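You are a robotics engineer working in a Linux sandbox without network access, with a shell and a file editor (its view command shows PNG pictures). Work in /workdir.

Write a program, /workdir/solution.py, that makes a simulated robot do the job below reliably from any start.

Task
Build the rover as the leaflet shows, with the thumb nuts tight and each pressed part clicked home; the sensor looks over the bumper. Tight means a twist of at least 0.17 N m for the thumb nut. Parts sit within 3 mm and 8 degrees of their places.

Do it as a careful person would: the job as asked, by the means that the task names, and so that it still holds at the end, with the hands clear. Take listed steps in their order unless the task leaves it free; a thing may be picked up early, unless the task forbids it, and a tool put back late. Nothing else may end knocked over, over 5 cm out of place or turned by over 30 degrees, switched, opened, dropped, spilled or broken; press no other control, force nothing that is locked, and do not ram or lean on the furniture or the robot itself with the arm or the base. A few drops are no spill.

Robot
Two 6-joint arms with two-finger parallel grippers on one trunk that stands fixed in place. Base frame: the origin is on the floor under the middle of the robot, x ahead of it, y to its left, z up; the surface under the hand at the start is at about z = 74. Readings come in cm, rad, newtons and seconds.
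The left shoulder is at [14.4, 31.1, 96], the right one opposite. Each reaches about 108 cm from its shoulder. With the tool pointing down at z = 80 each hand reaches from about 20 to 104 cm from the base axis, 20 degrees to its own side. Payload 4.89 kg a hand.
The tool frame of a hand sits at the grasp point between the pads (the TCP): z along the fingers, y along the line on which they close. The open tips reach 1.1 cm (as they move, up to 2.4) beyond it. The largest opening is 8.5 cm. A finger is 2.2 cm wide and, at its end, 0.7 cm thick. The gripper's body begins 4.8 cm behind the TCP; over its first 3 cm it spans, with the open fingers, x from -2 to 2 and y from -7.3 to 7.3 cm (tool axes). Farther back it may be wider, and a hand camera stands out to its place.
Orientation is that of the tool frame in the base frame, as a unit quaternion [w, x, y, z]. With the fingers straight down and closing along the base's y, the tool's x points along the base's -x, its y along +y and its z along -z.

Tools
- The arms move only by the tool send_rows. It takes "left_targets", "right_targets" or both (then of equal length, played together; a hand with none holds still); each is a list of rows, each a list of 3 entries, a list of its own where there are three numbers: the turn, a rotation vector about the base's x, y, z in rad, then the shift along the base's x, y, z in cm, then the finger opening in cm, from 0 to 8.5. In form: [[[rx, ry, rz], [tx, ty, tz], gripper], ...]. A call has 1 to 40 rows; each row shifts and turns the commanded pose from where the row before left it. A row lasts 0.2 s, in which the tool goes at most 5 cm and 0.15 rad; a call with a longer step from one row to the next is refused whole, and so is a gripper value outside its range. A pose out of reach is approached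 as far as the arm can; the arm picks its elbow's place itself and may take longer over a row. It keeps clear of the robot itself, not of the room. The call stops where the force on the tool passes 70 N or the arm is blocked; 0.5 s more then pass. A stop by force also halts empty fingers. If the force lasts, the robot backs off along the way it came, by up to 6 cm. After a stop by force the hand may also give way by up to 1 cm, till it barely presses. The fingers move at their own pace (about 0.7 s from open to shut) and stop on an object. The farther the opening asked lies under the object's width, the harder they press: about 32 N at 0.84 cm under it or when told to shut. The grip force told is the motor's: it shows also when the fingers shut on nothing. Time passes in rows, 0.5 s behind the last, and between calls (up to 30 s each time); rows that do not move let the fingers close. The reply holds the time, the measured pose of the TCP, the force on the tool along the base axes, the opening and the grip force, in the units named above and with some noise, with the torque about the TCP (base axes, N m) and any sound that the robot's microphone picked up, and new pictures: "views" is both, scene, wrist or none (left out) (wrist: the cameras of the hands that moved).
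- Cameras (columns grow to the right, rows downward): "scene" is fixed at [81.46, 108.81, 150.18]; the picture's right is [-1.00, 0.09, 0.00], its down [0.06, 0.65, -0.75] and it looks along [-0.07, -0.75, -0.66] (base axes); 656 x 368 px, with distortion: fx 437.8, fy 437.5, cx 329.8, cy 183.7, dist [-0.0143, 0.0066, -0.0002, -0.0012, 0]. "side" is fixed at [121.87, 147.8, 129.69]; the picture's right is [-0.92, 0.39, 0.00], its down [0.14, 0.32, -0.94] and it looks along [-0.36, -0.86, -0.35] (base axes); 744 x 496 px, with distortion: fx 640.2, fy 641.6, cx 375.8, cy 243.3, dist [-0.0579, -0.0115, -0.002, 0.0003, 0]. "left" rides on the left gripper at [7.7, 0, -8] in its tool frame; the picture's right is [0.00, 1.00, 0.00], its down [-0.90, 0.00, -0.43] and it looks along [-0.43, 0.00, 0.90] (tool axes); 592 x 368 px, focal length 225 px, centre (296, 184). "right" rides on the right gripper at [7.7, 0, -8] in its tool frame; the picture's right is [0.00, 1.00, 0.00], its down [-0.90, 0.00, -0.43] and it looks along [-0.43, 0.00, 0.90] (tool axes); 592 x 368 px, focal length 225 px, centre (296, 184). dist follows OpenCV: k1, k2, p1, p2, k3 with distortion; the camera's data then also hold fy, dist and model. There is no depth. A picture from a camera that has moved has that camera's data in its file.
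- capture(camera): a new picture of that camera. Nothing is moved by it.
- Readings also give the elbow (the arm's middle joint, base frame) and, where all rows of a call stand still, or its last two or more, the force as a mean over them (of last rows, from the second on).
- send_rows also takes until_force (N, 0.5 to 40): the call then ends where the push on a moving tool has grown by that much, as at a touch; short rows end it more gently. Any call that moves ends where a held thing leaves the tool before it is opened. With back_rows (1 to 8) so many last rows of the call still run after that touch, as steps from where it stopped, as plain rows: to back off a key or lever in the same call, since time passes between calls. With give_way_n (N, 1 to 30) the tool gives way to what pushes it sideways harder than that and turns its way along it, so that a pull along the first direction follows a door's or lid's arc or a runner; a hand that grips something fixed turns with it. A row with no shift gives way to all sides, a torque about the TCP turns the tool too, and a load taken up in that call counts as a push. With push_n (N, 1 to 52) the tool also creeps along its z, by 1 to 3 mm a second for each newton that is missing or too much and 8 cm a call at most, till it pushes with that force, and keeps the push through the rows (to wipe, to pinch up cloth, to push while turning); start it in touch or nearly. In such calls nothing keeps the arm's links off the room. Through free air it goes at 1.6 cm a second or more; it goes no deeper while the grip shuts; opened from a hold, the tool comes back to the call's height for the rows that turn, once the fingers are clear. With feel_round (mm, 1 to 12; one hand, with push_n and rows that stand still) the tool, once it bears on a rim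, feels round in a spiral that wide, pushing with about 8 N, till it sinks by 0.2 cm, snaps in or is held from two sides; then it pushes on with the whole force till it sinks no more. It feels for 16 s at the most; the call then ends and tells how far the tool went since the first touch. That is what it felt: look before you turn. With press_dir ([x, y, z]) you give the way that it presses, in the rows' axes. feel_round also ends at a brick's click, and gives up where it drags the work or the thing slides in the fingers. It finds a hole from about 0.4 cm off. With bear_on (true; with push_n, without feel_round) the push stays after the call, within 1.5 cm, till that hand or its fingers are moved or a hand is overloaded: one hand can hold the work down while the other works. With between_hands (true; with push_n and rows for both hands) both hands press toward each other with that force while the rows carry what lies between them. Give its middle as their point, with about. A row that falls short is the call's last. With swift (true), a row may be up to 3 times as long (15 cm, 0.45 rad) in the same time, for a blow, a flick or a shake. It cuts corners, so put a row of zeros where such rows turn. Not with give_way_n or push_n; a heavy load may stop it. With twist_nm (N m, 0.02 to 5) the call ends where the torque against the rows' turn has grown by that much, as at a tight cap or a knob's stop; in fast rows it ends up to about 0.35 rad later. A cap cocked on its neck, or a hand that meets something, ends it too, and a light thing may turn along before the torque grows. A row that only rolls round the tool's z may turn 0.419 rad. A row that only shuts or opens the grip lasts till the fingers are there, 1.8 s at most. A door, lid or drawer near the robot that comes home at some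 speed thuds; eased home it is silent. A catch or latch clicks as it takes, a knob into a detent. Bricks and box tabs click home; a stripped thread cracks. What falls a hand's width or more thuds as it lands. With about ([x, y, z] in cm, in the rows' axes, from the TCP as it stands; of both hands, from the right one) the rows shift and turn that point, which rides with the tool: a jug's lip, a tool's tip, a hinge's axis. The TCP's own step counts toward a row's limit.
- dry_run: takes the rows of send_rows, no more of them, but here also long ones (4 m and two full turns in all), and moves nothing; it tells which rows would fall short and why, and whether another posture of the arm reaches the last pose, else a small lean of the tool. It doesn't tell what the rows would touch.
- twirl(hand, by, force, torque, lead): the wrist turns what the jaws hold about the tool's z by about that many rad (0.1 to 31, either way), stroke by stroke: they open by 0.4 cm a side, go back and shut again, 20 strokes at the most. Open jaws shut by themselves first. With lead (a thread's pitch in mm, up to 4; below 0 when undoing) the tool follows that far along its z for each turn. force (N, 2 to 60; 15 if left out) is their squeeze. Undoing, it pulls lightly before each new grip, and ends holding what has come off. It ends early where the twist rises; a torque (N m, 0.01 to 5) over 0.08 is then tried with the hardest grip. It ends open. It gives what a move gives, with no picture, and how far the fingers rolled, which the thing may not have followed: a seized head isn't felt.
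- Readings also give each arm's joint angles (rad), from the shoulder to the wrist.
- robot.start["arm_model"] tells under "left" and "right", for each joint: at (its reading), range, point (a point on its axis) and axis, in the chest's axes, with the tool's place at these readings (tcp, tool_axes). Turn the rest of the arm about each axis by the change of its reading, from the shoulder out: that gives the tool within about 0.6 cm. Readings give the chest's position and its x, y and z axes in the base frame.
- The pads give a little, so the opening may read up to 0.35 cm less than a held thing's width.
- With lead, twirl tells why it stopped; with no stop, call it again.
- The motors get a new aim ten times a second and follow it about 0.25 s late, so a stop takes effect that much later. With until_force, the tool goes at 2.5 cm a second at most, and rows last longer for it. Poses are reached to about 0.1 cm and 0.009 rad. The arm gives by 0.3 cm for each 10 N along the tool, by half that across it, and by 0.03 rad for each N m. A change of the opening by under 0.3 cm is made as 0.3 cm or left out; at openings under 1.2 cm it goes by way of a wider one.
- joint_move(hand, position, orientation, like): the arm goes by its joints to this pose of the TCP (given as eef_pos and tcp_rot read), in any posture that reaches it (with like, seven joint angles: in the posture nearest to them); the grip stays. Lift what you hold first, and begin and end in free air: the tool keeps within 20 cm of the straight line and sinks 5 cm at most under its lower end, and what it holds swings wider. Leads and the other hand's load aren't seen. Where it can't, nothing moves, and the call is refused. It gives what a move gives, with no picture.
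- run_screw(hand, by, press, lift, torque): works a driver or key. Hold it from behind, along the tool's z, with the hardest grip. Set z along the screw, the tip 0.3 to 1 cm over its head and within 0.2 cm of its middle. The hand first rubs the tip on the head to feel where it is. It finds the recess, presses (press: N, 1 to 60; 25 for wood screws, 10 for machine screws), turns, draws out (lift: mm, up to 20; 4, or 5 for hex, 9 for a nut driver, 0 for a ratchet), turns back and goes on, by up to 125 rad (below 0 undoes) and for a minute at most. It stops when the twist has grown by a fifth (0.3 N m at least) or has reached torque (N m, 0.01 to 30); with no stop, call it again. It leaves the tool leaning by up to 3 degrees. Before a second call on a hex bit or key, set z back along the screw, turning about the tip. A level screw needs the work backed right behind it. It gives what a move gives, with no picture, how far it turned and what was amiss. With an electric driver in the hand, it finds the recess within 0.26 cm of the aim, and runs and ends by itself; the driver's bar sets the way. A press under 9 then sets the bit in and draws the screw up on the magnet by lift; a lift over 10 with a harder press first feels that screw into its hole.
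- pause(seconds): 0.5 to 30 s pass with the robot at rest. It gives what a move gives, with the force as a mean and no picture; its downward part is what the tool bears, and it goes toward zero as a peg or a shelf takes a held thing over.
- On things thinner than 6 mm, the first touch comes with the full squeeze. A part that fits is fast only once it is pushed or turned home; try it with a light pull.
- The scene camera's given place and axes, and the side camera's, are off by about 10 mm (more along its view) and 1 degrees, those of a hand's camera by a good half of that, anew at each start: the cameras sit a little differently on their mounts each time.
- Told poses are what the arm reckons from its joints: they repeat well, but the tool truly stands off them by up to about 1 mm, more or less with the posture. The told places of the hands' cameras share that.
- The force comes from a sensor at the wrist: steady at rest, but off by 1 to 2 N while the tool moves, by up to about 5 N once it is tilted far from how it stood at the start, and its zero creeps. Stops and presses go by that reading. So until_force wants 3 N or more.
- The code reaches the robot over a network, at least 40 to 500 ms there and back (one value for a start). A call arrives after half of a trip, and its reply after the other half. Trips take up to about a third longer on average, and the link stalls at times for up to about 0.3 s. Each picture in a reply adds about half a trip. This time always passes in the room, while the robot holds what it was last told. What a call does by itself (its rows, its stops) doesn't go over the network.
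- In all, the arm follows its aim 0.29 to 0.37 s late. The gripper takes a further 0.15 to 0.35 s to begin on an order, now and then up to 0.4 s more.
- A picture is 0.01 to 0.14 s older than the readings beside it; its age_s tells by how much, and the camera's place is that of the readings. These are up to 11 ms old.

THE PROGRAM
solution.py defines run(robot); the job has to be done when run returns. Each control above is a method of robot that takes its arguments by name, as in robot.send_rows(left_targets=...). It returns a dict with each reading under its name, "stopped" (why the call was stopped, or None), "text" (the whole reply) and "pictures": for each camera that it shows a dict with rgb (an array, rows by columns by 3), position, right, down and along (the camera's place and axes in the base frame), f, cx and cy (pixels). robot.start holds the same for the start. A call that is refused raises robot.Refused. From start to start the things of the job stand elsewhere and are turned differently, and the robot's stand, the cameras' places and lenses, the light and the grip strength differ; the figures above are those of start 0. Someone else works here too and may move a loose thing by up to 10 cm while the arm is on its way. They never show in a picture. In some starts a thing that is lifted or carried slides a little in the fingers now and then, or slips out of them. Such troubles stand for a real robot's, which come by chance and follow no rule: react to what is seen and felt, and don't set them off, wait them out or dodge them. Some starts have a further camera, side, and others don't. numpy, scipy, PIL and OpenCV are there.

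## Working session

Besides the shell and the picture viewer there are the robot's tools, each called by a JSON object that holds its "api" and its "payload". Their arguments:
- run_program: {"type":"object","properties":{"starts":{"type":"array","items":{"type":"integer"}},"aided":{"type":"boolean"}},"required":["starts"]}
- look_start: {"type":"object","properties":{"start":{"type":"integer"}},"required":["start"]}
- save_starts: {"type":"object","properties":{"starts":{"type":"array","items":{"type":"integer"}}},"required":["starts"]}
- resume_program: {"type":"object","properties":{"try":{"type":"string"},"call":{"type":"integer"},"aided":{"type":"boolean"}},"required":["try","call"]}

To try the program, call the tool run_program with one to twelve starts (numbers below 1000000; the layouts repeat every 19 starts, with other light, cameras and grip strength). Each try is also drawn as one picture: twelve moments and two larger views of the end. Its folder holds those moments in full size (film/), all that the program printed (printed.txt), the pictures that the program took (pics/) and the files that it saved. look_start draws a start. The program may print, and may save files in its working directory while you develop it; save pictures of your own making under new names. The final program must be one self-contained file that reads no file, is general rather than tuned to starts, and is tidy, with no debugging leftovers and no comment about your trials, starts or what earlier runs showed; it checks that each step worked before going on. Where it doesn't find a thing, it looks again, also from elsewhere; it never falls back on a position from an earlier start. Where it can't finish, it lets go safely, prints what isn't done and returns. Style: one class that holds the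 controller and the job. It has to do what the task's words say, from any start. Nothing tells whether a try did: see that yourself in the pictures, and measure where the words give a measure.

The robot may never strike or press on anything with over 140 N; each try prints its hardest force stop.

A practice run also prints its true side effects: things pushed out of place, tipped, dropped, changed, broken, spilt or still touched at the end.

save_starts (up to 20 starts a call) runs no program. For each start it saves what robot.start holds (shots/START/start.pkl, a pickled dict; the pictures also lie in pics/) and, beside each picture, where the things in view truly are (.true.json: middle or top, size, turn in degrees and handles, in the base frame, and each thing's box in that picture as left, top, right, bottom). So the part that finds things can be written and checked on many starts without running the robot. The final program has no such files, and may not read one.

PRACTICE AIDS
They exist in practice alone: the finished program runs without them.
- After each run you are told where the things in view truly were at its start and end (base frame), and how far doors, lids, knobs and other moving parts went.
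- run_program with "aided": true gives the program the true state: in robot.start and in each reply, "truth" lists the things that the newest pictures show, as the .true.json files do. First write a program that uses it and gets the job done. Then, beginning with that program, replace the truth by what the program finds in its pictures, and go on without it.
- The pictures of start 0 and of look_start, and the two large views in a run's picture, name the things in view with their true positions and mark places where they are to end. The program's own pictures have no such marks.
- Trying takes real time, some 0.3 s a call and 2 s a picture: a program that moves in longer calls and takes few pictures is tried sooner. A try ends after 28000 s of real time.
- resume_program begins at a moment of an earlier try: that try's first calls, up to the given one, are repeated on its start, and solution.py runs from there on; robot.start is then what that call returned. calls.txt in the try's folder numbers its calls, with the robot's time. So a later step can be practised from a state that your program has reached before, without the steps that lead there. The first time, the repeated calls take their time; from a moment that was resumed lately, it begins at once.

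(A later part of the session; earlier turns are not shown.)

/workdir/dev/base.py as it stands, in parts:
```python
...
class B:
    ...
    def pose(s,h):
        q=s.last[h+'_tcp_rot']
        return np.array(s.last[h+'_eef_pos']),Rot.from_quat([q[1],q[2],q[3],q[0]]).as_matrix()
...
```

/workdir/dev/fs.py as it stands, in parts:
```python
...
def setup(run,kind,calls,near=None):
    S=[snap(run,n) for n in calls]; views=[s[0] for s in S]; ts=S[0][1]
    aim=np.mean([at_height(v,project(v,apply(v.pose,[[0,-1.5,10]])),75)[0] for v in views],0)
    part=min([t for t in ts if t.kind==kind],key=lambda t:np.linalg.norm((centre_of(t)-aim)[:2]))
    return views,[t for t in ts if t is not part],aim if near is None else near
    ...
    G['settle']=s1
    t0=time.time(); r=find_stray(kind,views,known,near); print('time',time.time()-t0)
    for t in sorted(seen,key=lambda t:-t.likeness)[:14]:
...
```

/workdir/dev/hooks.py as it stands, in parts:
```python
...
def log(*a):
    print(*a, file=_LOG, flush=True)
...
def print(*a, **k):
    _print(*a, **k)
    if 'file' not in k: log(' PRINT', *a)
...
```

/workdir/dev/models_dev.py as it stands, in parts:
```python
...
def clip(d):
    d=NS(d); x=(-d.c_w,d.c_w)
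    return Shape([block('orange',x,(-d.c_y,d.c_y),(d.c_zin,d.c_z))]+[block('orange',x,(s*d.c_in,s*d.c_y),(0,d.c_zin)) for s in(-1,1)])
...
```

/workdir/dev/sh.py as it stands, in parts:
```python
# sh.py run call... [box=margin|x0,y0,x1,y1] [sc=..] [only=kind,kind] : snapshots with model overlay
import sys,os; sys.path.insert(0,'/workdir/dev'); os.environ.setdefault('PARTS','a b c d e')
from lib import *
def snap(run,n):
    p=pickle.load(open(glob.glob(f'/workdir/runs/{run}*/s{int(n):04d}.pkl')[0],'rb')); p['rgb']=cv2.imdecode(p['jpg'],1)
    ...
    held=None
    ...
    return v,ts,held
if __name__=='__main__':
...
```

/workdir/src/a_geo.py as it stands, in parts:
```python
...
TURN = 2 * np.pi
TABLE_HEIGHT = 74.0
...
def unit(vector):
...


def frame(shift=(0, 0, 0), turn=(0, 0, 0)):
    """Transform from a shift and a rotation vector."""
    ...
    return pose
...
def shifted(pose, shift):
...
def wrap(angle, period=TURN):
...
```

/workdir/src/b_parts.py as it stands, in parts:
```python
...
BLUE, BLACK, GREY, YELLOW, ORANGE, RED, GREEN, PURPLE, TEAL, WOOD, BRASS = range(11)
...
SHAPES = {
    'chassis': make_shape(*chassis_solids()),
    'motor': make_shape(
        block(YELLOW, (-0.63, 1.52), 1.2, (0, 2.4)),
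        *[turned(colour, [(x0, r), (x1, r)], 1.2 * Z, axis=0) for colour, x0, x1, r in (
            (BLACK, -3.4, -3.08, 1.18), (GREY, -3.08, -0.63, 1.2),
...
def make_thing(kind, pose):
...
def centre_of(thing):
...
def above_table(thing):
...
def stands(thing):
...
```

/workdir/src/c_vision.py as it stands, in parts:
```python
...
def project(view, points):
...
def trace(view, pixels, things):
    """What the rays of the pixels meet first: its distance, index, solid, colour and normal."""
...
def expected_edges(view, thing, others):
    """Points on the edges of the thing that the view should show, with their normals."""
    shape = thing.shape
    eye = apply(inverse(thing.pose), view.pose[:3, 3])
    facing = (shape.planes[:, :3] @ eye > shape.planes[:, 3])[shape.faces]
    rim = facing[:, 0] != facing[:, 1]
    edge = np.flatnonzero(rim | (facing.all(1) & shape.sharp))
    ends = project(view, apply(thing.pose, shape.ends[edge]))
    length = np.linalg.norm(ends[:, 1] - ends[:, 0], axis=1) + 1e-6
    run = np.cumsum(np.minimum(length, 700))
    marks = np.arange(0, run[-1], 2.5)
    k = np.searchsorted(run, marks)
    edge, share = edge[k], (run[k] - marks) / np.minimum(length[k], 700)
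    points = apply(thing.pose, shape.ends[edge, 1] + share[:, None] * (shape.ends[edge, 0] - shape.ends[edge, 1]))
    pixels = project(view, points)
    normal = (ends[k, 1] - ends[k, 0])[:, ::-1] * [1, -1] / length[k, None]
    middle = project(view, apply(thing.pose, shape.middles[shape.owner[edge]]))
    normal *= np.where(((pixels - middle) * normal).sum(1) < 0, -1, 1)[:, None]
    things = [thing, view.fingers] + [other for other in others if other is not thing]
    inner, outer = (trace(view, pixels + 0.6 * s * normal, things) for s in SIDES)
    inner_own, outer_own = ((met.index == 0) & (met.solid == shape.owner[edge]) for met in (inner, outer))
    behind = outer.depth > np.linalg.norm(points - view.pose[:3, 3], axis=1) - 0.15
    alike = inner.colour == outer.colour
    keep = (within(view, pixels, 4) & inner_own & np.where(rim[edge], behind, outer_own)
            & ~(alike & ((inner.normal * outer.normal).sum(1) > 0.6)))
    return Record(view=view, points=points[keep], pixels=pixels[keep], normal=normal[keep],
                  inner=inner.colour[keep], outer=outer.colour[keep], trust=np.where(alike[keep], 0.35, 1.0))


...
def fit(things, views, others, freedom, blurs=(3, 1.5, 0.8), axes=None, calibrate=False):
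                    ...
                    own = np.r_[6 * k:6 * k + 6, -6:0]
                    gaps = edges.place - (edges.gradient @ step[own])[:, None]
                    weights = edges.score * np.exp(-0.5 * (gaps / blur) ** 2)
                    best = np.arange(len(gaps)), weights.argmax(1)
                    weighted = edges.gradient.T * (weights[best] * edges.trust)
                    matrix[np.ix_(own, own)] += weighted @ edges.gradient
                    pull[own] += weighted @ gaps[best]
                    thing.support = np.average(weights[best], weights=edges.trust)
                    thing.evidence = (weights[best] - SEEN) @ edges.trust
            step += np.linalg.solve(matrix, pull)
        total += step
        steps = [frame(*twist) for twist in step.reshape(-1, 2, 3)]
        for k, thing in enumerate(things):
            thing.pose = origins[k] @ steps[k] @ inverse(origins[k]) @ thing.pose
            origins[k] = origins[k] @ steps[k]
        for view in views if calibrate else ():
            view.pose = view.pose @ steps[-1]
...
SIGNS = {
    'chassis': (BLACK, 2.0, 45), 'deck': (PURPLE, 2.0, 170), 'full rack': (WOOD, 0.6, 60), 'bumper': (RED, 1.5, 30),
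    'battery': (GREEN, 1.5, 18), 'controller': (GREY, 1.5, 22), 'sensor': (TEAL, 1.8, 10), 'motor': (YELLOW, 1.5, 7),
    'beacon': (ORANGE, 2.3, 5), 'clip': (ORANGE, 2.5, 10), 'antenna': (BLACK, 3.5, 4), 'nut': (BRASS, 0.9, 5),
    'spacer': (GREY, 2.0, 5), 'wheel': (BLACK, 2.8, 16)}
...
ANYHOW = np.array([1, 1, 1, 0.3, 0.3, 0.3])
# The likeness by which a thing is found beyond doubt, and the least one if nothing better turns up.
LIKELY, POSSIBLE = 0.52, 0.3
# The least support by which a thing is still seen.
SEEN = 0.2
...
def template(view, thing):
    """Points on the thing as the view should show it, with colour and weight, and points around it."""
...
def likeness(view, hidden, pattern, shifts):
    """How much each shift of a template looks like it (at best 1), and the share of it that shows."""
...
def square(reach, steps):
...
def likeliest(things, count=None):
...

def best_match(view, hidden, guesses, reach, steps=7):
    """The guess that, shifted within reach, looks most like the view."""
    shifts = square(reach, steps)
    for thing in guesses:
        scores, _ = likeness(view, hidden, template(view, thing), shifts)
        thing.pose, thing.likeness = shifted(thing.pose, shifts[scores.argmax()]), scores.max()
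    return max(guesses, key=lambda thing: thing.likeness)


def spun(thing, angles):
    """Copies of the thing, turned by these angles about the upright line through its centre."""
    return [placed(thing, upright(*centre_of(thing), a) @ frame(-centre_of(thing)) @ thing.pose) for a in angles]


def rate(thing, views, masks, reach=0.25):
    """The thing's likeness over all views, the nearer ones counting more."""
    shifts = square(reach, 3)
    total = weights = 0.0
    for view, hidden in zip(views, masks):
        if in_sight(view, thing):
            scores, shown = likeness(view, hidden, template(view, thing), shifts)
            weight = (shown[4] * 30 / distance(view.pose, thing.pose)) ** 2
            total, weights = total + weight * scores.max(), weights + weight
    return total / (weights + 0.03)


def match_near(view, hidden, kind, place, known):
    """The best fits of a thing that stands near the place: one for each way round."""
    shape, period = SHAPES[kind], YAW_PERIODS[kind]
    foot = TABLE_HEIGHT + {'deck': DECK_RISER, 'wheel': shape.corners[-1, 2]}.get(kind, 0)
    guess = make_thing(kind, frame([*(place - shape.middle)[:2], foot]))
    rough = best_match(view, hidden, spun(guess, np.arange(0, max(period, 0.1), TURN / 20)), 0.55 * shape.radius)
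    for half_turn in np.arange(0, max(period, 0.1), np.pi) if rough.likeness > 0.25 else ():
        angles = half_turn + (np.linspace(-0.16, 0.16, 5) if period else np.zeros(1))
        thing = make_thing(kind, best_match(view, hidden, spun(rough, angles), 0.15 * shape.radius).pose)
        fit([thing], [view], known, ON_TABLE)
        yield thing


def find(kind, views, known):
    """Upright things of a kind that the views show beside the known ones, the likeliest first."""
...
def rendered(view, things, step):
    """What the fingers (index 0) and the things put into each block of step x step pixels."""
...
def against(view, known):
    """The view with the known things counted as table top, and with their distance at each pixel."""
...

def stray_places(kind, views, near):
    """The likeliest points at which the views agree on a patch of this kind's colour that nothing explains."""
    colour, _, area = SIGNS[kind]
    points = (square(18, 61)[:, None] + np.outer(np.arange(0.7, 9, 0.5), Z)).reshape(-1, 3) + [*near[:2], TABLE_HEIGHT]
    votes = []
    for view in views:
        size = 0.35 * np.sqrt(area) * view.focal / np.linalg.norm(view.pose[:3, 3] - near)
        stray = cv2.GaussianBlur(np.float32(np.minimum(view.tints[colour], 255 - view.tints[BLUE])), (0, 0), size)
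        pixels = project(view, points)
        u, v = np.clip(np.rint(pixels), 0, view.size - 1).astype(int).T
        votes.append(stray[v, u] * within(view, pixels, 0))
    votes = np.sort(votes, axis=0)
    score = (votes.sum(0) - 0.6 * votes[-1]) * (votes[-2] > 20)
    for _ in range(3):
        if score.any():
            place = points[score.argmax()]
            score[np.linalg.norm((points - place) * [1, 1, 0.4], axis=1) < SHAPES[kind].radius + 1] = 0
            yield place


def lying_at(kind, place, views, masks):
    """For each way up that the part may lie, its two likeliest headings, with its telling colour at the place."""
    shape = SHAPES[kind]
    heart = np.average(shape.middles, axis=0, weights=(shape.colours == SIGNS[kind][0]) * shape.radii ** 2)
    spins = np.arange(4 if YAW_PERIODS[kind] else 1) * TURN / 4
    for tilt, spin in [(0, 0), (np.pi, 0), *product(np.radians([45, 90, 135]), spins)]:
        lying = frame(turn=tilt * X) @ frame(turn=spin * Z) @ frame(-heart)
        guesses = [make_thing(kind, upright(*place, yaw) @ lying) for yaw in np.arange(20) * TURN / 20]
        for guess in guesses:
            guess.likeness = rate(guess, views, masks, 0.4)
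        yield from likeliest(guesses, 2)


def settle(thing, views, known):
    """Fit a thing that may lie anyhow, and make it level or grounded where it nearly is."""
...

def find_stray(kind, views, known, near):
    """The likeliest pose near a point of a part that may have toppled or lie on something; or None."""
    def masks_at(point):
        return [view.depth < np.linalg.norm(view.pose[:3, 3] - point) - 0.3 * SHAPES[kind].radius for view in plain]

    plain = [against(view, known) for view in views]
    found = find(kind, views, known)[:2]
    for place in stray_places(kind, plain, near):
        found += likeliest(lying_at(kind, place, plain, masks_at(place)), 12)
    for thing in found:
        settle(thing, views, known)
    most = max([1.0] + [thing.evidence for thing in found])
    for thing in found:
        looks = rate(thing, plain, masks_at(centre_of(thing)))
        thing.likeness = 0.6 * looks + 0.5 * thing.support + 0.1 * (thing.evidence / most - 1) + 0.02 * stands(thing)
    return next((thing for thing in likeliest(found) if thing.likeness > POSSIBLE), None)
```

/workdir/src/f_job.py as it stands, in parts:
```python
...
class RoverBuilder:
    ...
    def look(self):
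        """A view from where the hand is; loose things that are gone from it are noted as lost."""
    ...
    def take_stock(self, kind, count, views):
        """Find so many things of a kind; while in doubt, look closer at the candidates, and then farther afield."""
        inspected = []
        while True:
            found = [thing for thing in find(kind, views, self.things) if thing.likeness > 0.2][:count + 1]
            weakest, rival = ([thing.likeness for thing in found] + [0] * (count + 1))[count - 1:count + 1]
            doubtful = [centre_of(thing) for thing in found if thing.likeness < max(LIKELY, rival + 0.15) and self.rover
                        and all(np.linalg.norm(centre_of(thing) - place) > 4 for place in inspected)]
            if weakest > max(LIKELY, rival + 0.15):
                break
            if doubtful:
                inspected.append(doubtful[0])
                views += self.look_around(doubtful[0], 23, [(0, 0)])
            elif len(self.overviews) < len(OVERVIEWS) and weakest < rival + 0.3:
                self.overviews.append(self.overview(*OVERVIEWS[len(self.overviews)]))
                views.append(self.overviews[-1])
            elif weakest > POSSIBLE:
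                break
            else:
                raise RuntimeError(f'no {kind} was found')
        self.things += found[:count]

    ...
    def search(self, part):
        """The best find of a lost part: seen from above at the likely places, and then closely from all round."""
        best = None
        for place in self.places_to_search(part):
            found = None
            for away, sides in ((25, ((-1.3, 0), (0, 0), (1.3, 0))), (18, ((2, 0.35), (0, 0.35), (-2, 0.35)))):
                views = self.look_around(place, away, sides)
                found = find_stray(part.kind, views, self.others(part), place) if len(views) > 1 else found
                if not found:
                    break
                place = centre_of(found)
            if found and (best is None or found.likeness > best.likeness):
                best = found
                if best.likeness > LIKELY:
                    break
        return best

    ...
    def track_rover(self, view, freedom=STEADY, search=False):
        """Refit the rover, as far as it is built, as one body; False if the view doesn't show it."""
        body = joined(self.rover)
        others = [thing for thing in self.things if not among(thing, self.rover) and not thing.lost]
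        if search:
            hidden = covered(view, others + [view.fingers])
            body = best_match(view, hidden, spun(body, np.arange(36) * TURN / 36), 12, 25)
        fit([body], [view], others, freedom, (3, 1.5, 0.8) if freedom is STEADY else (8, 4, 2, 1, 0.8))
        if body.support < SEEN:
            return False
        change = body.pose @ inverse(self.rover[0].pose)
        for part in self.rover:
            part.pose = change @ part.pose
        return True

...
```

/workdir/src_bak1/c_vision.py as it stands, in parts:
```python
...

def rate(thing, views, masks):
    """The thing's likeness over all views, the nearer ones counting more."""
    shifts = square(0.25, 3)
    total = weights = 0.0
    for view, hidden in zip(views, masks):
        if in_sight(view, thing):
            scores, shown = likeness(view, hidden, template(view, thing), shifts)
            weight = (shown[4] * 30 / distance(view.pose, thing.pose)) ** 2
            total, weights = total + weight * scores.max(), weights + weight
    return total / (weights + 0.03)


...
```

```bash
cd /workdir; cat > dev/ev <<'E'
#!/bin/bash
# recovery events of a run
grep -E "^ (INJECT|FOUND|STRAY|DRAG|SETDOWN|PRINT|pick|LOST|FINGER)|^==|rror" /workdir/runs/$1/log.txt | sed -e 's/  */ /g; s/\[ /[/g; s/ \]/]/g' | cut -c1-${2:-150}
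E
chmod +x dev/ev; for r in 46 48 132; do echo "--- $r"; dev/ev 027_start$r | grep -v "None$" | head -48; done
```

```text
--- 46
== 00_motor after call 18 cpu 29 wall 88
 pick motor at [96.99 43.28 74.] up1.00 w2.4 lean0 spare1.2 roll-0.7
 INJECT motor at [90.17 34.83 85.85] tilt 0.7 speed 9
 PRINT Setback: the motor slipped out of the fingers.
 LOST motor [92.9 29.91 83.32]
 STRAY motor near [92.76 30.67 75.] views3 [89.05 28.52 77.23] up0.91 low1.46 like0.83
 STRAY motor near [89.05 28.52 77.23] views3 [89.04 28.51 77.19] up0.91 low1.42 like0.72
 FOUND motor [89.04 28.51 77.19] up[-0.14 0.38 0.91] like0.72 TRUE [89.0, 28.6, 77.2] tilt 98
 pick motor at [89.43 28.79 76.09] up0.91 w6.75 lean8 spare5.6 roll-0.4
 SETDOWN motor [73.82 31.42 75.2] lost False lean 25
 pick motor at [73.82 31.4 74.] up1.00 w2.4 lean0 spare24.0 roll1.6
== 01_motor after call 103 cpu 47 wall 273
 pick motor at [104.05 38.04 74.] up1.00 w2.4 lean20 spare1.6 roll-0.5
 SETDOWN motor [73.89 31.39 75.2] lost False lean 20
 pick motor at [73.88 31.41 74.] up1.00 w2.4 lean0 spare24.3 roll1.1
 INJECT motor at [73.82 31.86 88.31] tilt 0.1 speed 6
 PRINT Setback: the motor slipped out of the fingers.
 LOST motor [73.48 29.02 84.68]
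 STRAY motor near [73.64 29.05 75.] views3 [58.62 28.33 75.2] up1.00 low-0.00 like0.70
 STRAY motor near [58.62 28.33 75.2] views3 [58.65 28.33 75.2] up1.00 low-0.00 like0.67
 FOUND motor [58.65 28.33 75.2] up[-0. 0. 1.] like0.67 TRUE [58.7, 28.4, 75.2] tilt 90
 pick motor at [58.64 28.31 74.] up1.00 w2.4 lean0 spare38.8 roll-0.9
 LOST spacer [65.35 37.28 74.]
 STRAY spacer near [65.35 37.28 75.] views3 [65.42 37.28 75.8] up1.00 low0.00 like0.91
 STRAY spacer near [65.42 37.28 75.8] views3 [65.42 37.27 75.8] up1.00 low0.00 like0.85
 FOUND spacer [65.42 37.27 75.8] up[-0. -0. 1.] like0.85 TRUE [65.4, 37.3, 75.8] tilt 0
 pick motor at [58.66 28.36 74.] up1.00 w2.4 lean0 spare38.8 roll-0.9
== 02_clip after call 185 cpu 79 wall 480
 pick clip at [82.33 51.35 74.] up1.00 w4.2 lean0 spare15.7 roll-0.1
 INJECT clip at [85.24 44.23 88.47] tilt 1.0 speed 4
 PRINT Setback: the clip slipped out of the fingers.
 LOST clip [89.62 46.87 86.19]
 STRAY clip near [88.41 46.4 75.] views3 [76.39 41.47 74.94] up0.02 low0.00 like0.61
 STRAY clip near [77.79 40.54 76.5] views3 [76.43 41.47 74.93] up0.00 low0.00 like0.64
 FOUND clip None TRUE [90.9, 51.2, 75.5] tilt 0
 PRINT Setback: the clip was not found again.
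 LOST controller [52.88 12.03 74.]
 LOST clip [89.62 46.87 86.19]
 STRAY controller near [52.88 12.03 75.] views3 [52.88 12.1 75.04] up1.00 low-0.00 like0.94
 STRAY controller near [52.88 12.1 75.04] views3 [52.88 12.1 75.04] up1.00 low-0.00 like0.89
 FOUND controller [52.88 12.1 75.04] up[-0. -0. 1.] like0.89 
 STRAY clip near [88.41 46.4 75.] views3 [76.4 41.45 74.96] up0.01 low0.00 like0.60
 STRAY clip near [76.4 41.45 74.96] views3 [76.42 41.49 74.9] up-0.00 low0.00 like0.57
 FOUND clip [76.42 41.49 74.9] up[1. -0. -0.] like0.57 TRUE [76.4, 41.6, 74.9] tilt 90
 DRAG clip [76.42 41.49 74.9]
 DRAGGED to [73.92 45.82 74.9]
 LOST clip [72.8 44.74 74.9]
 STRAY clip near [73.92 45.82 75.] views3 [73.91 45.8 75.22] up0.21 low-0.00 like0.62
--- 48
== 00_motor after call 28 cpu 48 wall 139
 pick motor at [91.95 40.25 74.] up1.00 w2.4 lean0 spare6.4 roll-1.0
 INJECT motor at [87.26 37.06 87.19] tilt 1.0 speed 2
 PRINT Setback: the motor slipped out of the fingers.
 LOST motor [90.11 34.85 85.53]
 STRAY motor near [89.33 35.51 75.] views3 [95.93 35.39 75.2] up1.00 low-0.00 like0.65
 STRAY motor near [95.93 35.39 75.2] views3 [95.91 35.39 75.2] up1.00 low-0.00 like0.66
 FOUND motor [95.91 35.39 75.2] up[-0. -0. 1.] like0.66 TRUE [96.0, 35.3, 75.2] tilt 90
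 pick motor at [95.9 35.42 74.] up1.00 w2.4 lean0 spare2.5 roll-1.7
 LOST spacer [63.88 36.61 74.]
 STRAY spacer near [63.88 36.61 75.] views3 [63.91 36.59 75.8] up1.00 low0.00 like0.84
 STRAY spacer near [63.91 36.59 75.8] views3 [63.88 36.58 75.8] up1.00 low0.00 like0.72
 FOUND spacer [63.88 36.58 75.8] up[0. -0. 1.] like0.72 TRUE [63.9, 36.6, 75.8] tilt 0
 pick motor at [95.88 35.44 74.] up1.00 w2.4 lean0 spare2.5 roll-1.7
== 01_motor after call 106 cpu 75 wall 338
 pick motor at [103.85 37.07 74.] up1.00 w6.75 lean15 spare0.9 roll0.3
 SETDOWN motor [89.01 43.38 75.2] lost False lean 15
 pick motor at [88.98 43.38 74.] up1.00 w2.4 lean0 spare10.0 roll0.2
 INJECT motor at [79.11 32.6 85.07] tilt 0.4 speed 8
 PRINT Setback: the motor slipped out of the fingers.
 LOST motor [79.77 28.46 81.82]
 STRAY motor near [79.52 28.79 75.] views3 [75.84 22.6 75.2] up1.00 low-0.00 like0.65
 STRAY motor near [75.84 22.6 75.2] views3 [75.84 22.59 75.2] up1.00 low-0.00 like0.57
 FOUND motor [75.84 22.59 75.2] up[0. -0. 1.] like0.57 TRUE [75.9, 22.6, 75.2] tilt 90
 DRAG motor [75.84 22.59 75.2]
 DRAGGED to [73.34 26.92 75.2]
 LOST motor [73.35 26.89 74.]
 STRAY motor near [73.34 26.92 75.] views3 [73.34 26.73 75.2] up1.00 low-0.00 like0.62
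 STRAY motor near [73.34 26.73 75.2] views3 [73.35 26.72 75.2] up1.00 low-0.00 like0.57
 FOUND motor [73.35 26.72 75.2] up[0. 0. 1.] like0.57 TRUE [73.4, 26.7, 75.2] tilt 90
 DRAG motor [73.35 26.72 75.2]
 DRAGGED to [68.35 35.38 75.2]
 LOST motor [68.36 35.35 74.]
 LOST spacer [60.56 33.42 74.]
 STRAY motor near [68.35 35.38 75.] views3 [68.44 35. 75.2] up1.00 low-0.00 like0.68
 STRAY motor near [68.44 35. 75.2] views3 [68.45 35.01 75.2] up1.00 low-0.00 like0.65
 FOUND motor [68.45 35.01 75.2] up[-0. 0. 1.] like0.65 TRUE [68.5, 35.0, 75.2] tilt 90
 STRAY spacer near [60.56 33.42 75.] views3 [60.57 33.41 75.8] up1.00 low-0.00 like0.83
 STRAY spacer near [60.57 33.41 75.8] views3 [60.57 33.42 75.8] up1.00 low0.00 like0.75
 FOUND spacer [60.57 33.42 75.8] up[-0. -0. 1.] like0.75 TRUE [60.6, 33.4, 75.8] tilt 0
 pick motor at [68.46 34.99 74.] up1.00 w6.75 lean0 spare30.1 roll-0.1
 SETDOWN motor [89.02 43.51 75.2] lost False lean 1
 pick motor at [89.01 43.48 74.] up1.00 w2.4 lean0 spare9.8 roll-0.9
== 02_clip after call 259 cpu 158 wall 763
 pick clip at [85.66 50.35 74.] up1.00 w4.2 lean0 spare12.4 roll-0.3
 INJECT clip at [85.43 47.56 84.43] tilt 0.7 speed 7
 PRINT Setback: the clip slipped out of the fingers.
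 LOST clip [88.18 44.49 81.15]
--- 132
== 00_motor after call 20 cpu 33 wall 102
 pick motor at [94.72 42.35 74.] up1.00 w2.4 lean0 spare3.5 roll-0.6
 INJECT motor at [85.93 31.88 87.11] tilt 0.7 speed 5
 PRINT Setback: the motor slipped out of the fingers.
 LOST motor [86.23 31.6 84.39]
 LOST clip [92.68 33.25 74.]
 STRAY motor near [85.71 32.19 75.] views3 [101.56 26.19 75.2] up1.00 low-0.00 like0.68
 STRAY motor near [101.56 26.19 75.2] views3 [101.54 26.24 75.2] up1.00 low-0.00 like0.69
 FOUND motor [101.54 26.24 75.2] up[0. 0. 1.] like0.69 TRUE [101.5, 26.2, 75.2] tilt 90
 STRAY clip near [92.68 33.25 75.] views3 [99.87 34.68 74.92] up0.00 low0.00 like0.69
 STRAY clip near [99.87 34.68 74.92] views3 [99.84 34.66 74.91] up0.01 low0.00 like0.58
 FOUND clip [99.84 34.66 74.91] up[-1. -0. 0.01] like0.58 TRUE [99.8, 34.7, 74.9] tilt 90
 pick motor at [101.51 26.24 74.] up1.00 w2.4 lean15 spare2.5 roll-0.0
 SETDOWN motor [82.97 10.26 75.2] lost False lean 15
 pick motor at [82.94 10.26 74.] up1.00 w2.4 lean0 spare9.7 roll-0.2
== 01_motor after call 109 cpu 74 wall 358
 pick motor at [101.82 40.14 74.] up1.00 w2.4 lean25 spare1.3 roll-1.0
 SETDOWN motor [79.95 40.55 75.2] lost False lean 27
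 pick motor at [79.93 40.55 74.] up1.00 w2.4 lean0 spare19.2 roll0.2
 INJECT motor at [79.54 36.74 86.7] tilt 0.4 speed 9
 PRINT Setback: the motor slipped out of the fingers.
 LOST motor [81.82 35.05 83.15]
 STRAY motor near [82.31 35. 75.] views3 [75.51 47.73 75.2] up1.00 low-0.00 like0.48
 STRAY motor near [75.51 47.73 75.2] views3 [75.54 47.71 75.2] up1.00 low-0.00 like0.53
 FOUND motor [75.54 47.71 75.2] up[-0. 0. 1.] like0.53 TRUE [75.5, 47.7, 75.2] tilt 90
 pick motor at [75.56 47.69 74.] up1.00 w2.4 lean0 spare22.6 roll1.1
== 02_clip after call 178 cpu 98 wall 556
 pick clip at [86.64 40.18 74.] up1.00 w4.2 lean0 spare11.9 roll-0.4
 INJECT clip at [85.66 36.01 87.51] tilt 0.6 speed 6
 PRINT Setback: the clip slipped out of the fingers.
 LOST clip [87.44 34.4 84.15]
 STRAY clip near [87.59 35.32 75.] views3 [96.26 36.1 74.92] up-0.01 low-0.00 like0.71
 STRAY clip near [96.26 36.1 74.92] views3 [96.23 36.11 74.91] up0.00 low-0.00 like0.66
 FOUND clip [96.23 36.11 74.91] up[1. -0.01 0.] like0.66 TRUE [96.2, 36.2, 74.9] tilt 90
 pick clip at [96.68 34.63 74.91] up0.00 w4.2 lean60 spare7.3 roll-1.5
 SETDOWN clip [89.04 37.42 75.55] lost False lean 29
 pick clip at [89.04 37.42 74.] up1.00 w4.2 lean0 spare9.3 roll0.1
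 PRINT Stopped, as limit. Not done: clip, wheel, wheel, bumper, battery, spacer, spacer, spacer, deck, nut, nut, nut, sensor, controller, beacon, ante
== end after call 255 cpu 129 wall 764
```

```bash
cd /workdir && grep -nE "look|STRAY|FOUND|LOST" runs/027_start46/log.txt | sed -n '/LOST clip/,$p' | head -12 | cut -c1-120 | tr '\n' ' '; echo; grep -nE "look|STRAY|FOUND|LOST" runs/027_start48/log.txt | sed -n '/LOST clip/,$p' | head -8 | cut -c1-120 | tr '\n' ' '; echo; for r in 46 48; do grep -B14 -E "LOST (spacer|controller)" runs/027_start$r/log.txt | grep -E "look|LOST" | tr '\n' ' '; echo; done
```

```text
287: LOST clip [89.62 46.87 86.19] 289:  #203 look 291:  #205 look 293:  #207 look 294: STRAY clip near [88.41 46.4  75.  ] views3 [76.39 41.47 74.94] up0.02 low0.00 like0.61 297:  #210 look 301:  #214 look 305:  #218 look 306: STRAY clip near [76.39 41.47 74.94] views3 None 309:  #221 look 311:  #223 look 313:  #225 look 
393: LOST clip [88.18 44.49 81.15] 396:  #287 look 398:  #289 look 400:  #291 look 401: STRAY clip near [87.24 44.53 75.  ] views3 None 403:  #293 look 405:  #295 look 408:  #298 look 
  #145 look   #149 look   #153 look  LOST spacer [65.35 37.28 74.  ]   #261 look   #264 look   #266 look   #271 look  LOST controller [52.88 12.03 74.  ] 
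  #65 look   #69 look   #73 look  LOST spacer [63.88 36.61 74.  ]   #185 look  LOST motor [68.36 35.35 74.  ]  LOST spacer [60.56 33.42 74.  ] 
```

```bash
cd /workdir && cat /tmp/raw.py | head -20; python3 /tmp/raw.py 027_start46:203 027_start46:210 027_start46:214 027_start46:218 027_start48:287 027_start48:289
```

```text
import pickle,sys,glob,cv2,numpy as np
ims=[]
for a in sys.argv[1:]:
    r,n=a.split(':'); p=pickle.load(open(glob.glob(f'/workdir/runs/{r}/s{int(n):04d}.pkl')[0],'rb'))
    ims.append(cv2.putText(np.ascontiguousarray(cv2.imdecode(p['jpg'],1)[...,::-1]),a,(4,14),0,.5,(0,255,255),1))
while len(ims)%2: ims.append(ims[0]*0)
cv2.imwrite('/tmp/a.png',np.vstack([np.hstack(ims[i:i+2]) for i in range(0,len(ims),2)]))
```

View /tmp/a.png

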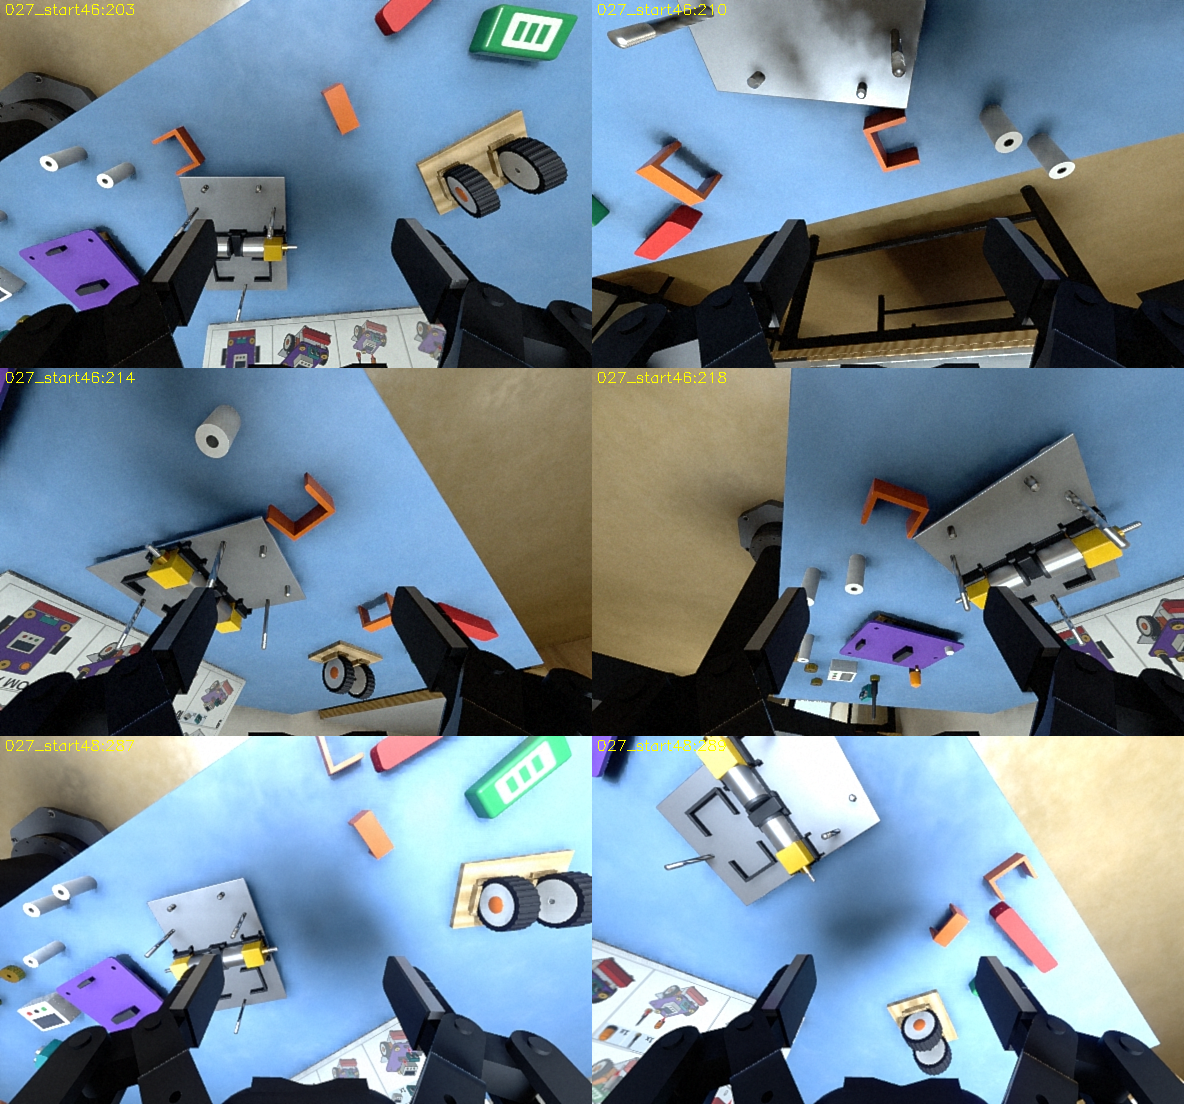

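```bash
cd /workdir && python3 - <<'E'
p='dev/fs.py'; s=open(p).read()
s=s.replace("    part=min([t","    aim=np.array(eval(os.environ['NEAR'])) if 'NEAR' in os.environ else aim\n    part=min([t")
s=s.replace("key=lambda t:np.linalg.norm((centre_of(t)-aim)[:2]))","key=lambda t:np.linalg.norm((centre_of(t)-aim)[:2])-20*(t.pose[2,3]>79 and t.kind!='nut'))")
s=s.replace("    t0=time.time();","""    p0=G['stray_places']
    def p1(*a):
        r=list(p0(*a)); print('places',*r); return r
    G['stray_places']=p1
    t0=time.time();""")
s=s.replace("[:14]","[:int(os.environ.get('N',6))]").replace("    ims=[]\n","    ims=[]; r=r or max(seen,key=lambda t:t.likeness)\n")
open(p,'w').write(s)
E
export OMP_NUM_THREADS=1; NEAR="(76.39,41.47,74.94)" python3 dev/fs.py 027_start46 clip 210 214 218;  NEAR="(87.24,44.53,75)" python3 dev/fs.py 027_start48 clip 287 289 291
```

```text
places [73.39 52.87 82.2 ] [72.79 48.67 82.7 ] [73.99 56.47 79.7 ]
time 12.136656284332275
  [76.3  41.56 75.88] up [0.34 0.39 0.85] x [ 0.62  0.59 -0.52] low 0.00 like -2.72 sup 0.11 ev -28.3
  [73.43 56.13 80.46] up [ 0.3  -0.94 -0.17] x [-0.22  0.11 -0.97] low 4.96 like -3.08 sup 0.02 ev -30.2
  [73.56 56.33 80.37] up [ 0.09 -0.98 -0.16] x [ 0.14 -0.15  0.98] low 4.99 like -3.23 sup 0.02 ev -31.7
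  [73.29 56.57 79.23] up [ 0.7  -0.71 -0.06] x [-0.69 -0.65 -0.32] low 2.87 like -3.48 sup 0.02 ev -34.2
  [73.31 56.38 79.3 ] up [ 0.67 -0.74 -0.07] x [0.72 0.62 0.3 ] low 2.93 like -3.56 sup 0.02 ev -35.1
  [73.95 56.72 79.2 ] up [ 0.67  0.42 -0.62] x [ 0.5  -0.87 -0.05] low 2.56 like -3.97 sup 0.02 ev -39.4
places [76.44 52.33 82.7 ] [81.84 59.53 82.7 ] [77.04 55.93 74.7 ]
time 10.482452154159546
  [77.68 56.38 76.19] up [ 0.06 -1.   -0.04] x [ 1.    0.06 -0.05] low -0.00 like -1.76 sup 0.01 ev -19.3
  [77.55 56.41 76.17] up [ 0.09 -1.    0.  ] x [-0.99 -0.09  0.1 ] low 0.00 like -1.80 sup 0.01 ev -19.6
  [77.73 56.91 76.56] up [-0.25 -0.62  0.75] x [-0.92  0.39  0.01] low 0.00 like -2.20 sup 0.01 ev -23.9
  [77.35 56.94 76.58] up [-0.19 -0.61  0.77] x [ 0.97 -0.22  0.07] low 0.00 like -2.22 sup 0.01 ev -23.9
  [77.36 56.92 76.58] up [-0.21 -0.6   0.77] x [-0.97  0.25 -0.07] low 0.00 like -2.31 sup 0.01 ev -24.8
  [77.66 56.8  76.67] up [-0.32 -0.69  0.65] x [ 0.93 -0.35  0.1 ] low -0.00 like -2.39 sup 0.01 ev -25.5
```

```bash
cd /workdir && python3 - <<'E'
p='src/c_vision.py'; s=open(p).read()
old=s[s.index("def stray_places(kind"):s.index("        pixels = project(view, points)\n        u, v = np.clip(np.rint(pixels), 0, view.size - 1).astype(int).T")]
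new='''def background(view, radius):
    """Mask of what is neither table top nor a patch on it narrower than a disc of this radius in pixels."""
    bare = np.pad(cv2.blur(view.tints[BLUE], (5, 5)) > 128, radius)
    wide = cv2.distanceTransform(np.uint8(~bare), cv2.DIST_L2, 3) > radius
    return cv2.distanceTransform(np.uint8(~wide), cv2.DIST_L2, 3)[radius:-radius, radius:-radius] < radius + 2


def stray_places(kind, views, near):
    """The likeliest points at which the views agree on a patch of this kind's colour that nothing explains."""
    colour, _, area = SIGNS[kind]
    points = (square(18, 61)[:, None] + np.outer(np.arange(0.7, 9, 0.5), Z)).reshape(-1, 3) + [*near[:2], TABLE_HEIGHT]
    votes = []
    for view in views:
        scale = view.focal / np.linalg.norm(view.pose[:3, 3] - near)
        stray = np.minimum(view.tints[colour], 255 - view.tints[BLUE])
        stray[background(view, int((SHAPES[kind].radius + 1) * scale))] = 0
        stray = cv2.GaussianBlur(np.float32(stray), (0, 0), 0.35 * np.sqrt(area) * scale)
'''
s=s.replace(old,new)
s=s.replace("thing.evidence = (weights[best] - SEEN) @ edges.trust","thing.evidence = max((weights[best] - SEEN) @ edges.trust, 0)")
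open(p,'w').write(s)
E
export OMP_NUM_THREADS=1; NEAR="(76.39,41.47,74.94)" N=3 python3 dev/fs.py 027_start46 clip 210 214 218;  NEAR="(87.24,44.53,75)" python3 dev/fs.py 027_start48 clip 287 289 291
```

```text
places [77.59 41.47 75.2 ] [74.59 43.87 74.7 ]
time 7.824536561965942
* [76.42 41.48 74.91] up [0.72 0.69 0.01] x [-0. -0.  1.] low 0.00 like 0.57 sup 0.49 ev 108.6
  [76.42 41.48 74.91] up [0.72 0.69 0.  ] x [ 0.  0. -1.] low 0.00 like 0.57 sup 0.49 ev 107.6
  [76.42 41.48 74.91] up [0.72 0.69 0.  ] x [ 0.  0. -1.] low 0.00 like 0.57 sup 0.49 ev 107.6
places [86.04 55.33 76.2 ] [84.84 52.33 81.2 ] [84.84 58.93 74.7 ]
time 10.10062551498413
  [85.91 56.87 75.55] up [-0.  0. -1.] x [ 0.73  0.68 -0.  ] low -0.00 like 0.04 sup 0.13 ev 0.0
  [85.91 56.88 75.55] up [-0.  0. -1.] x [-0.74 -0.68  0.  ] low -0.00 like 0.04 sup 0.12 ev 0.0
  [85.72 56.63 75.75] up [ 0.12  0.15 -0.98] x [0.72 0.66 0.19] low -0.00 like 0.02 sup 0.12 ev 0.0
  [86.56 57.59 75.98] up [-0.46 -0.33 -0.83] x [-0.56 -0.61  0.56] low -0.00 like 0.02 sup 0.17 ev 0.0
  [86.56 57.6  75.98] up [-0.45 -0.33 -0.83] x [ 0.56  0.62 -0.54] low -0.00 like 0.01 sup 0.16 ev 0.0
  [85.29 56.4  75.85] up [ 0.32  0.35 -0.88] x [-0.64 -0.61 -0.47] low -0.00 like 0.00 sup 0.09 ev 0.0
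```

View /tmp/a.png

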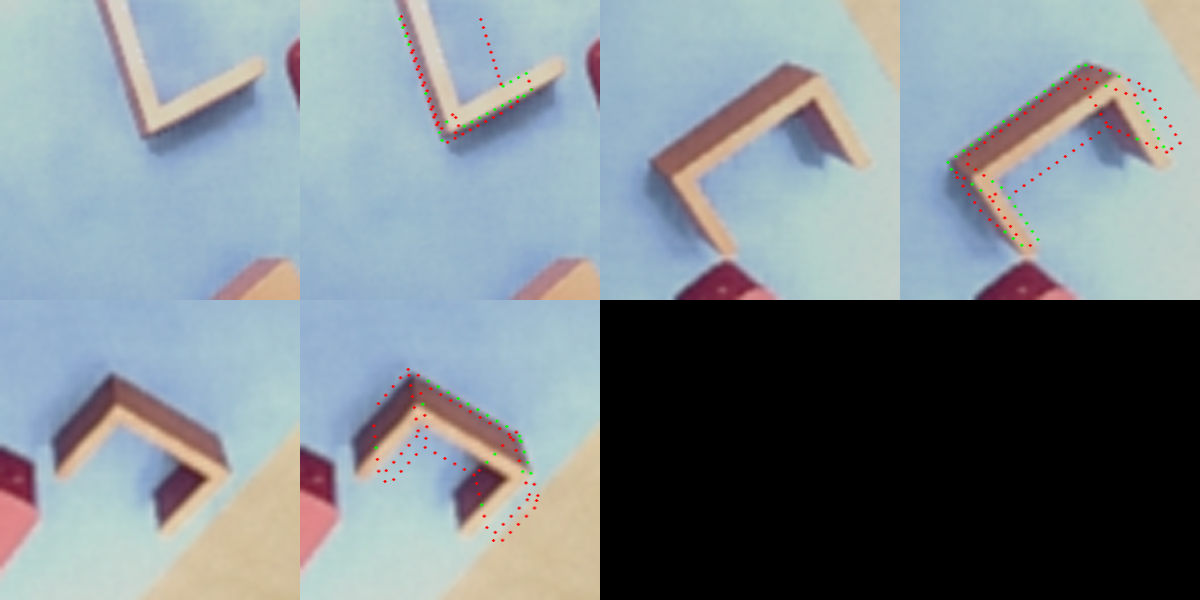

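```bash
cd /workdir && python3 - <<'E'
p='src/c_vision.py'; s=open(p).read()
old=s[s.index("def best_match(view, hidden"):s.index("def spun(")]
new='''def best_match(views, masks, guesses, shifts):
    """Give each guess the shift by which it looks most like the views; gives the likeliest of them."""
    for thing in guesses:
        scores = np.mean([likeness(view, hidden, template(view, thing), shifts)[0]
                          for view, hidden in zip(views, masks)], axis=0)
        thing.pose, thing.likeness = shifted(thing.pose, shifts[scores.argmax()]), scores.max()
    return likeliest(guesses)[0]


'''
s=s.replace(old,new)
s=s.replace('''    rough = best_match(view, hidden, spun(guess, np.arange(0, max(period, 0.1), TURN / 20)), 0.55 * shape.radius)
''','''    guesses = spun(guess, np.arange(0, max(period, 0.1), TURN / 20))
    rough = best_match([view], [hidden], guesses, square(0.55 * shape.radius, 7))
''')
s=s.replace('''        angles = half_turn + (np.linspace(-0.16, 0.16, 5) if period else np.zeros(1))
        thing = make_thing(kind, best_match(view, hidden, spun(rough, angles), 0.15 * shape.radius).pose)
''','''        guesses = spun(rough, half_turn + (np.linspace(-0.16, 0.16, 5) if period else np.zeros(1)))
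        thing = make_thing(kind, best_match([view], [hidden], guesses, square(0.15 * shape.radius, 7)).pose)
''')
s=s.replace('''        for guess in guesses:
            guess.likeness = rate(guess, views, masks, 0.4)
''','''        shifts = square(min(0.5 * shape.radius, 1.6), 5)
        best_match(views, masks, guesses, np.vstack([shifts, shifts - above_table(guesses[0]) * Z]))
''')
s=s.replace('''def rate(thing, views, masks, reach=0.25):''','''def rate(thing, views, masks):''').replace("shifts = square(reach, 3)","shifts = square(0.25, 3)")
open(p,'w').write(s)
p='src/f_job.py'; s=open(p).read()
s=s.replace("best_match(view, hidden, spun(body, np.arange(36) * TURN / 36), 12, 25)","best_match([view], [hidden], spun(body, np.arange(36) * TURN / 36), square(12, 25))")
open(p,'w').write(s)
E
export OMP_NUM_THREADS=1 MALLOC_TRIM_THRESHOLD_=1000000000 MALLOC_MMAP_THRESHOLD_=1000000000; NEAR="(76.39,41.47,74.94)" N=3 python3 dev/fs.py 027_start46 clip 210 214 218;  NEAR="(87.24,44.53,75)" N=4 python3 dev/fs.py 027_start48 clip 287 289 291; nproc
```

```text
places [77.59 41.47 75.2 ] [74.59 43.87 74.7 ]
time 14.886169195175171
* [76.42 41.48 74.91] up [0.72 0.69 0.  ] x [-0. -0.  1.] low 0.00 like 0.57 sup 0.49 ev 109.2
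  [76.42 41.48 74.91] up [0.72 0.69 0.  ] x [ 0.  0. -1.] low 0.00 like 0.57 sup 0.49 ev 107.6
  [76.42 41.48 74.91] up [0.72 0.69 0.01] x [-0. -0.  1.] low 0.00 like 0.57 sup 0.49 ev 108.5
places [86.04 55.33 76.2 ] [84.84 52.33 81.2 ] [84.84 58.93 74.7 ]
time 22.271641492843628
  [86.31 57.39 74.92] up [-0.74 -0.68  0.01] x [0.01 0.01 1.  ] low -0.00 like 0.29 sup 0.29 ev 21.0
  [86.3  57.38 74.96] up [-0.73 -0.68  0.02] x [-0.02 -0.   -1.  ] low 0.00 like 0.28 sup 0.28 ev 19.6
  [86.24 57.35 75.1 ] up [-0.72 -0.69  0.02] x [-0.07  0.04 -1.  ] low 0.00 like 0.23 sup 0.26 ev 14.6
  [86.24 57.36 75.09] up [-0.72 -0.7   0.02] x [ 0.07 -0.04  1.  ] low 0.00 like 0.22 sup 0.26 ev 14.1
1
```

```bash
cd /workdir && python3 - <<'E'
p='src/c_vision.py'; s=open(p).read()
old=s[s.index("def find_stray(kind"):]
new='''def find_stray(kind, views, known, near):
    """The likeliest pose near a point of a part that may have toppled or lie on something; or None."""
    def masks_at(point):
        return [view.depth < np.linalg.norm(view.pose[:3, 3] - point) - 0.3 * SHAPES[kind].radius for view in plain]

    def assess(guesses):
        for thing in guesses:
            settle(thing, views, known)
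            looks = rate(thing, plain, masks_at(centre_of(thing)))
            thing.likeness = 0.6 * looks + 0.5 * thing.support + 0.02 * stands(thing)
        return guesses

    plain = [against(view, known) for view in views]
    found = assess(find(kind, views, known)[:2])
    for place in stray_places(kind, plain, near):
        found = likeliest(found + assess(likeliest(lying_at(kind, place, plain, masks_at(place)), 12)))
        if found[0].likeness > LIKELY:
            break
    # Of poses that look much alike, the one that explains the most edges is the better.
    most = max([1.0] + [thing.evidence for thing in found])
    return max((thing for thing in found if thing.likeness > FAINT), default=None,
               key=lambda thing: thing.likeness + 0.1 * thing.evidence / most)
'''
s=s.replace(old,new)
s=s.replace('''# The likeness by which a thing is found beyond doubt, and the least one if nothing better turns up.
LIKELY, POSSIBLE = 0.52, 0.3''','''# The likeness by which a thing is found beyond doubt, is taken if nothing better turns up, and is worth a closer look.
LIKELY, POSSIBLE, FAINT = 0.52, 0.3, 0.2''')
open(p,'w').write(s)
p='src/f_job.py'; s=open(p).read()
s=s.replace("if thing.likeness > 0.2][:count + 1]","if thing.likeness > FAINT][:count + 1]")
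s=s.replace("if found and (best is None or found.likeness > best.likeness):","if found and found.likeness > (best.likeness if best else POSSIBLE):")
open(p,'w').write(s)
E
cat > /tmp/t.py <<'E'
import sys,os; sys.path.insert(0,'/workdir/dev'); os.environ['PARTS']='a b c d'
from lib import *
from sh import snap
Q=TURN/4
for run,calls,c,up in (('027_start48',(287,289,291),(86.31,57.39,74.9),(-.74,-.68,0)),('027_start46',(210,214,218),(76.42,41.48,74.9),(.72,.69,0))):
  for n in calls:
    v,ts,_=snap(run,n); up=unit(up); T=np.eye(4); T[:3,:3]=np.c_[Z,np.cross(up,Z),up]; T[:3,3]=c; t=make_thing('clip',T@frame(-SHAPES['clip'].middle))
    m=rendered(v,[t],1); own=(m.index==1)
    met=trace(v,m.pixels[own],[t]); hsv=cv2.cvtColor(v.rgb/255,cv2.COLOR_RGB2HSV)[own]; hsv[:,0]=wrap(hsv[:,0],360)
    for nn in np.unique(met.normal.round(1),axis=0):
        k=(met.normal.round(1)==nn).all(1)
        if k.sum()>60: print(run,n,nn,k.sum(),np.median(hsv[k],0).round(2),'tint %.2f'%(v.tints[ORANGE][own][k].mean()/255))
E
python3 /tmp/t.py; grep -nE "look" runs/027_start46/log.txt | head -0; python3 /tmp/raw.py 027_start46:153 027_start46:271 027_start48:73 027_start48:185
```

```text
027_start48 287 [-0.7 -0.7  0. ] 138 [-42.88   0.17   0.52] tint 0.00
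027_start48 287 [0. 0. 1.] 325 [38.16  0.17  0.8 ] tint 0.26
027_start48 289 [-0.7 -0.7  0. ] 325 [1.7  0.4  0.45] tint 0.29
027_start48 289 [0. 0. 1.] 309 [29.1   0.3   0.78] tint 0.59
027_start48 289 [ 0.7 -0.7  0. ] 168 [-23.05   0.29   0.41] tint 0.08
027_start48 291 [-0.7 -0.7  0. ] 176 [0.28 0.38 0.47] tint 0.30
027_start48 291 [0. 0. 1.] 158 [28.09  0.32  0.81] tint 0.44
027_start48 291 [ 0.7 -0.7  0. ] 241 [-28.82   0.41   0.29] tint 0.16
027_start46 210 [-0.7 -0.7  0. ] 218 [-7.69  0.48  0.32] tint 0.26
027_start46 210 [0. 0. 1.] 528 [17.37  0.55  0.86] tint 0.90
027_start46 210 [ 0.7 -0.7  0. ] 983 [3.5  0.79 0.18] tint 0.15
027_start46 214 [-0.7 -0.7  0. ] 530 [3.84 0.78 0.26] tint 0.32
027_start46 214 [-0.7  0.7  0. ] 651 [12.47  0.71  0.43] tint 0.81
027_start46 214 [0. 0. 1.] 504 [23.39  0.79  0.78] tint 0.98
027_start46 218 [-0.7  0.7  0. ] 331 [4.93 0.57 0.47] tint 0.45
027_start46 218 [0. 0. 1.] 555 [21.49  0.9   0.63] tint 0.98
027_start46 218 [0.7 0.7 0. ] 665 [9.99 0.91 0.34] tint 0.75
```

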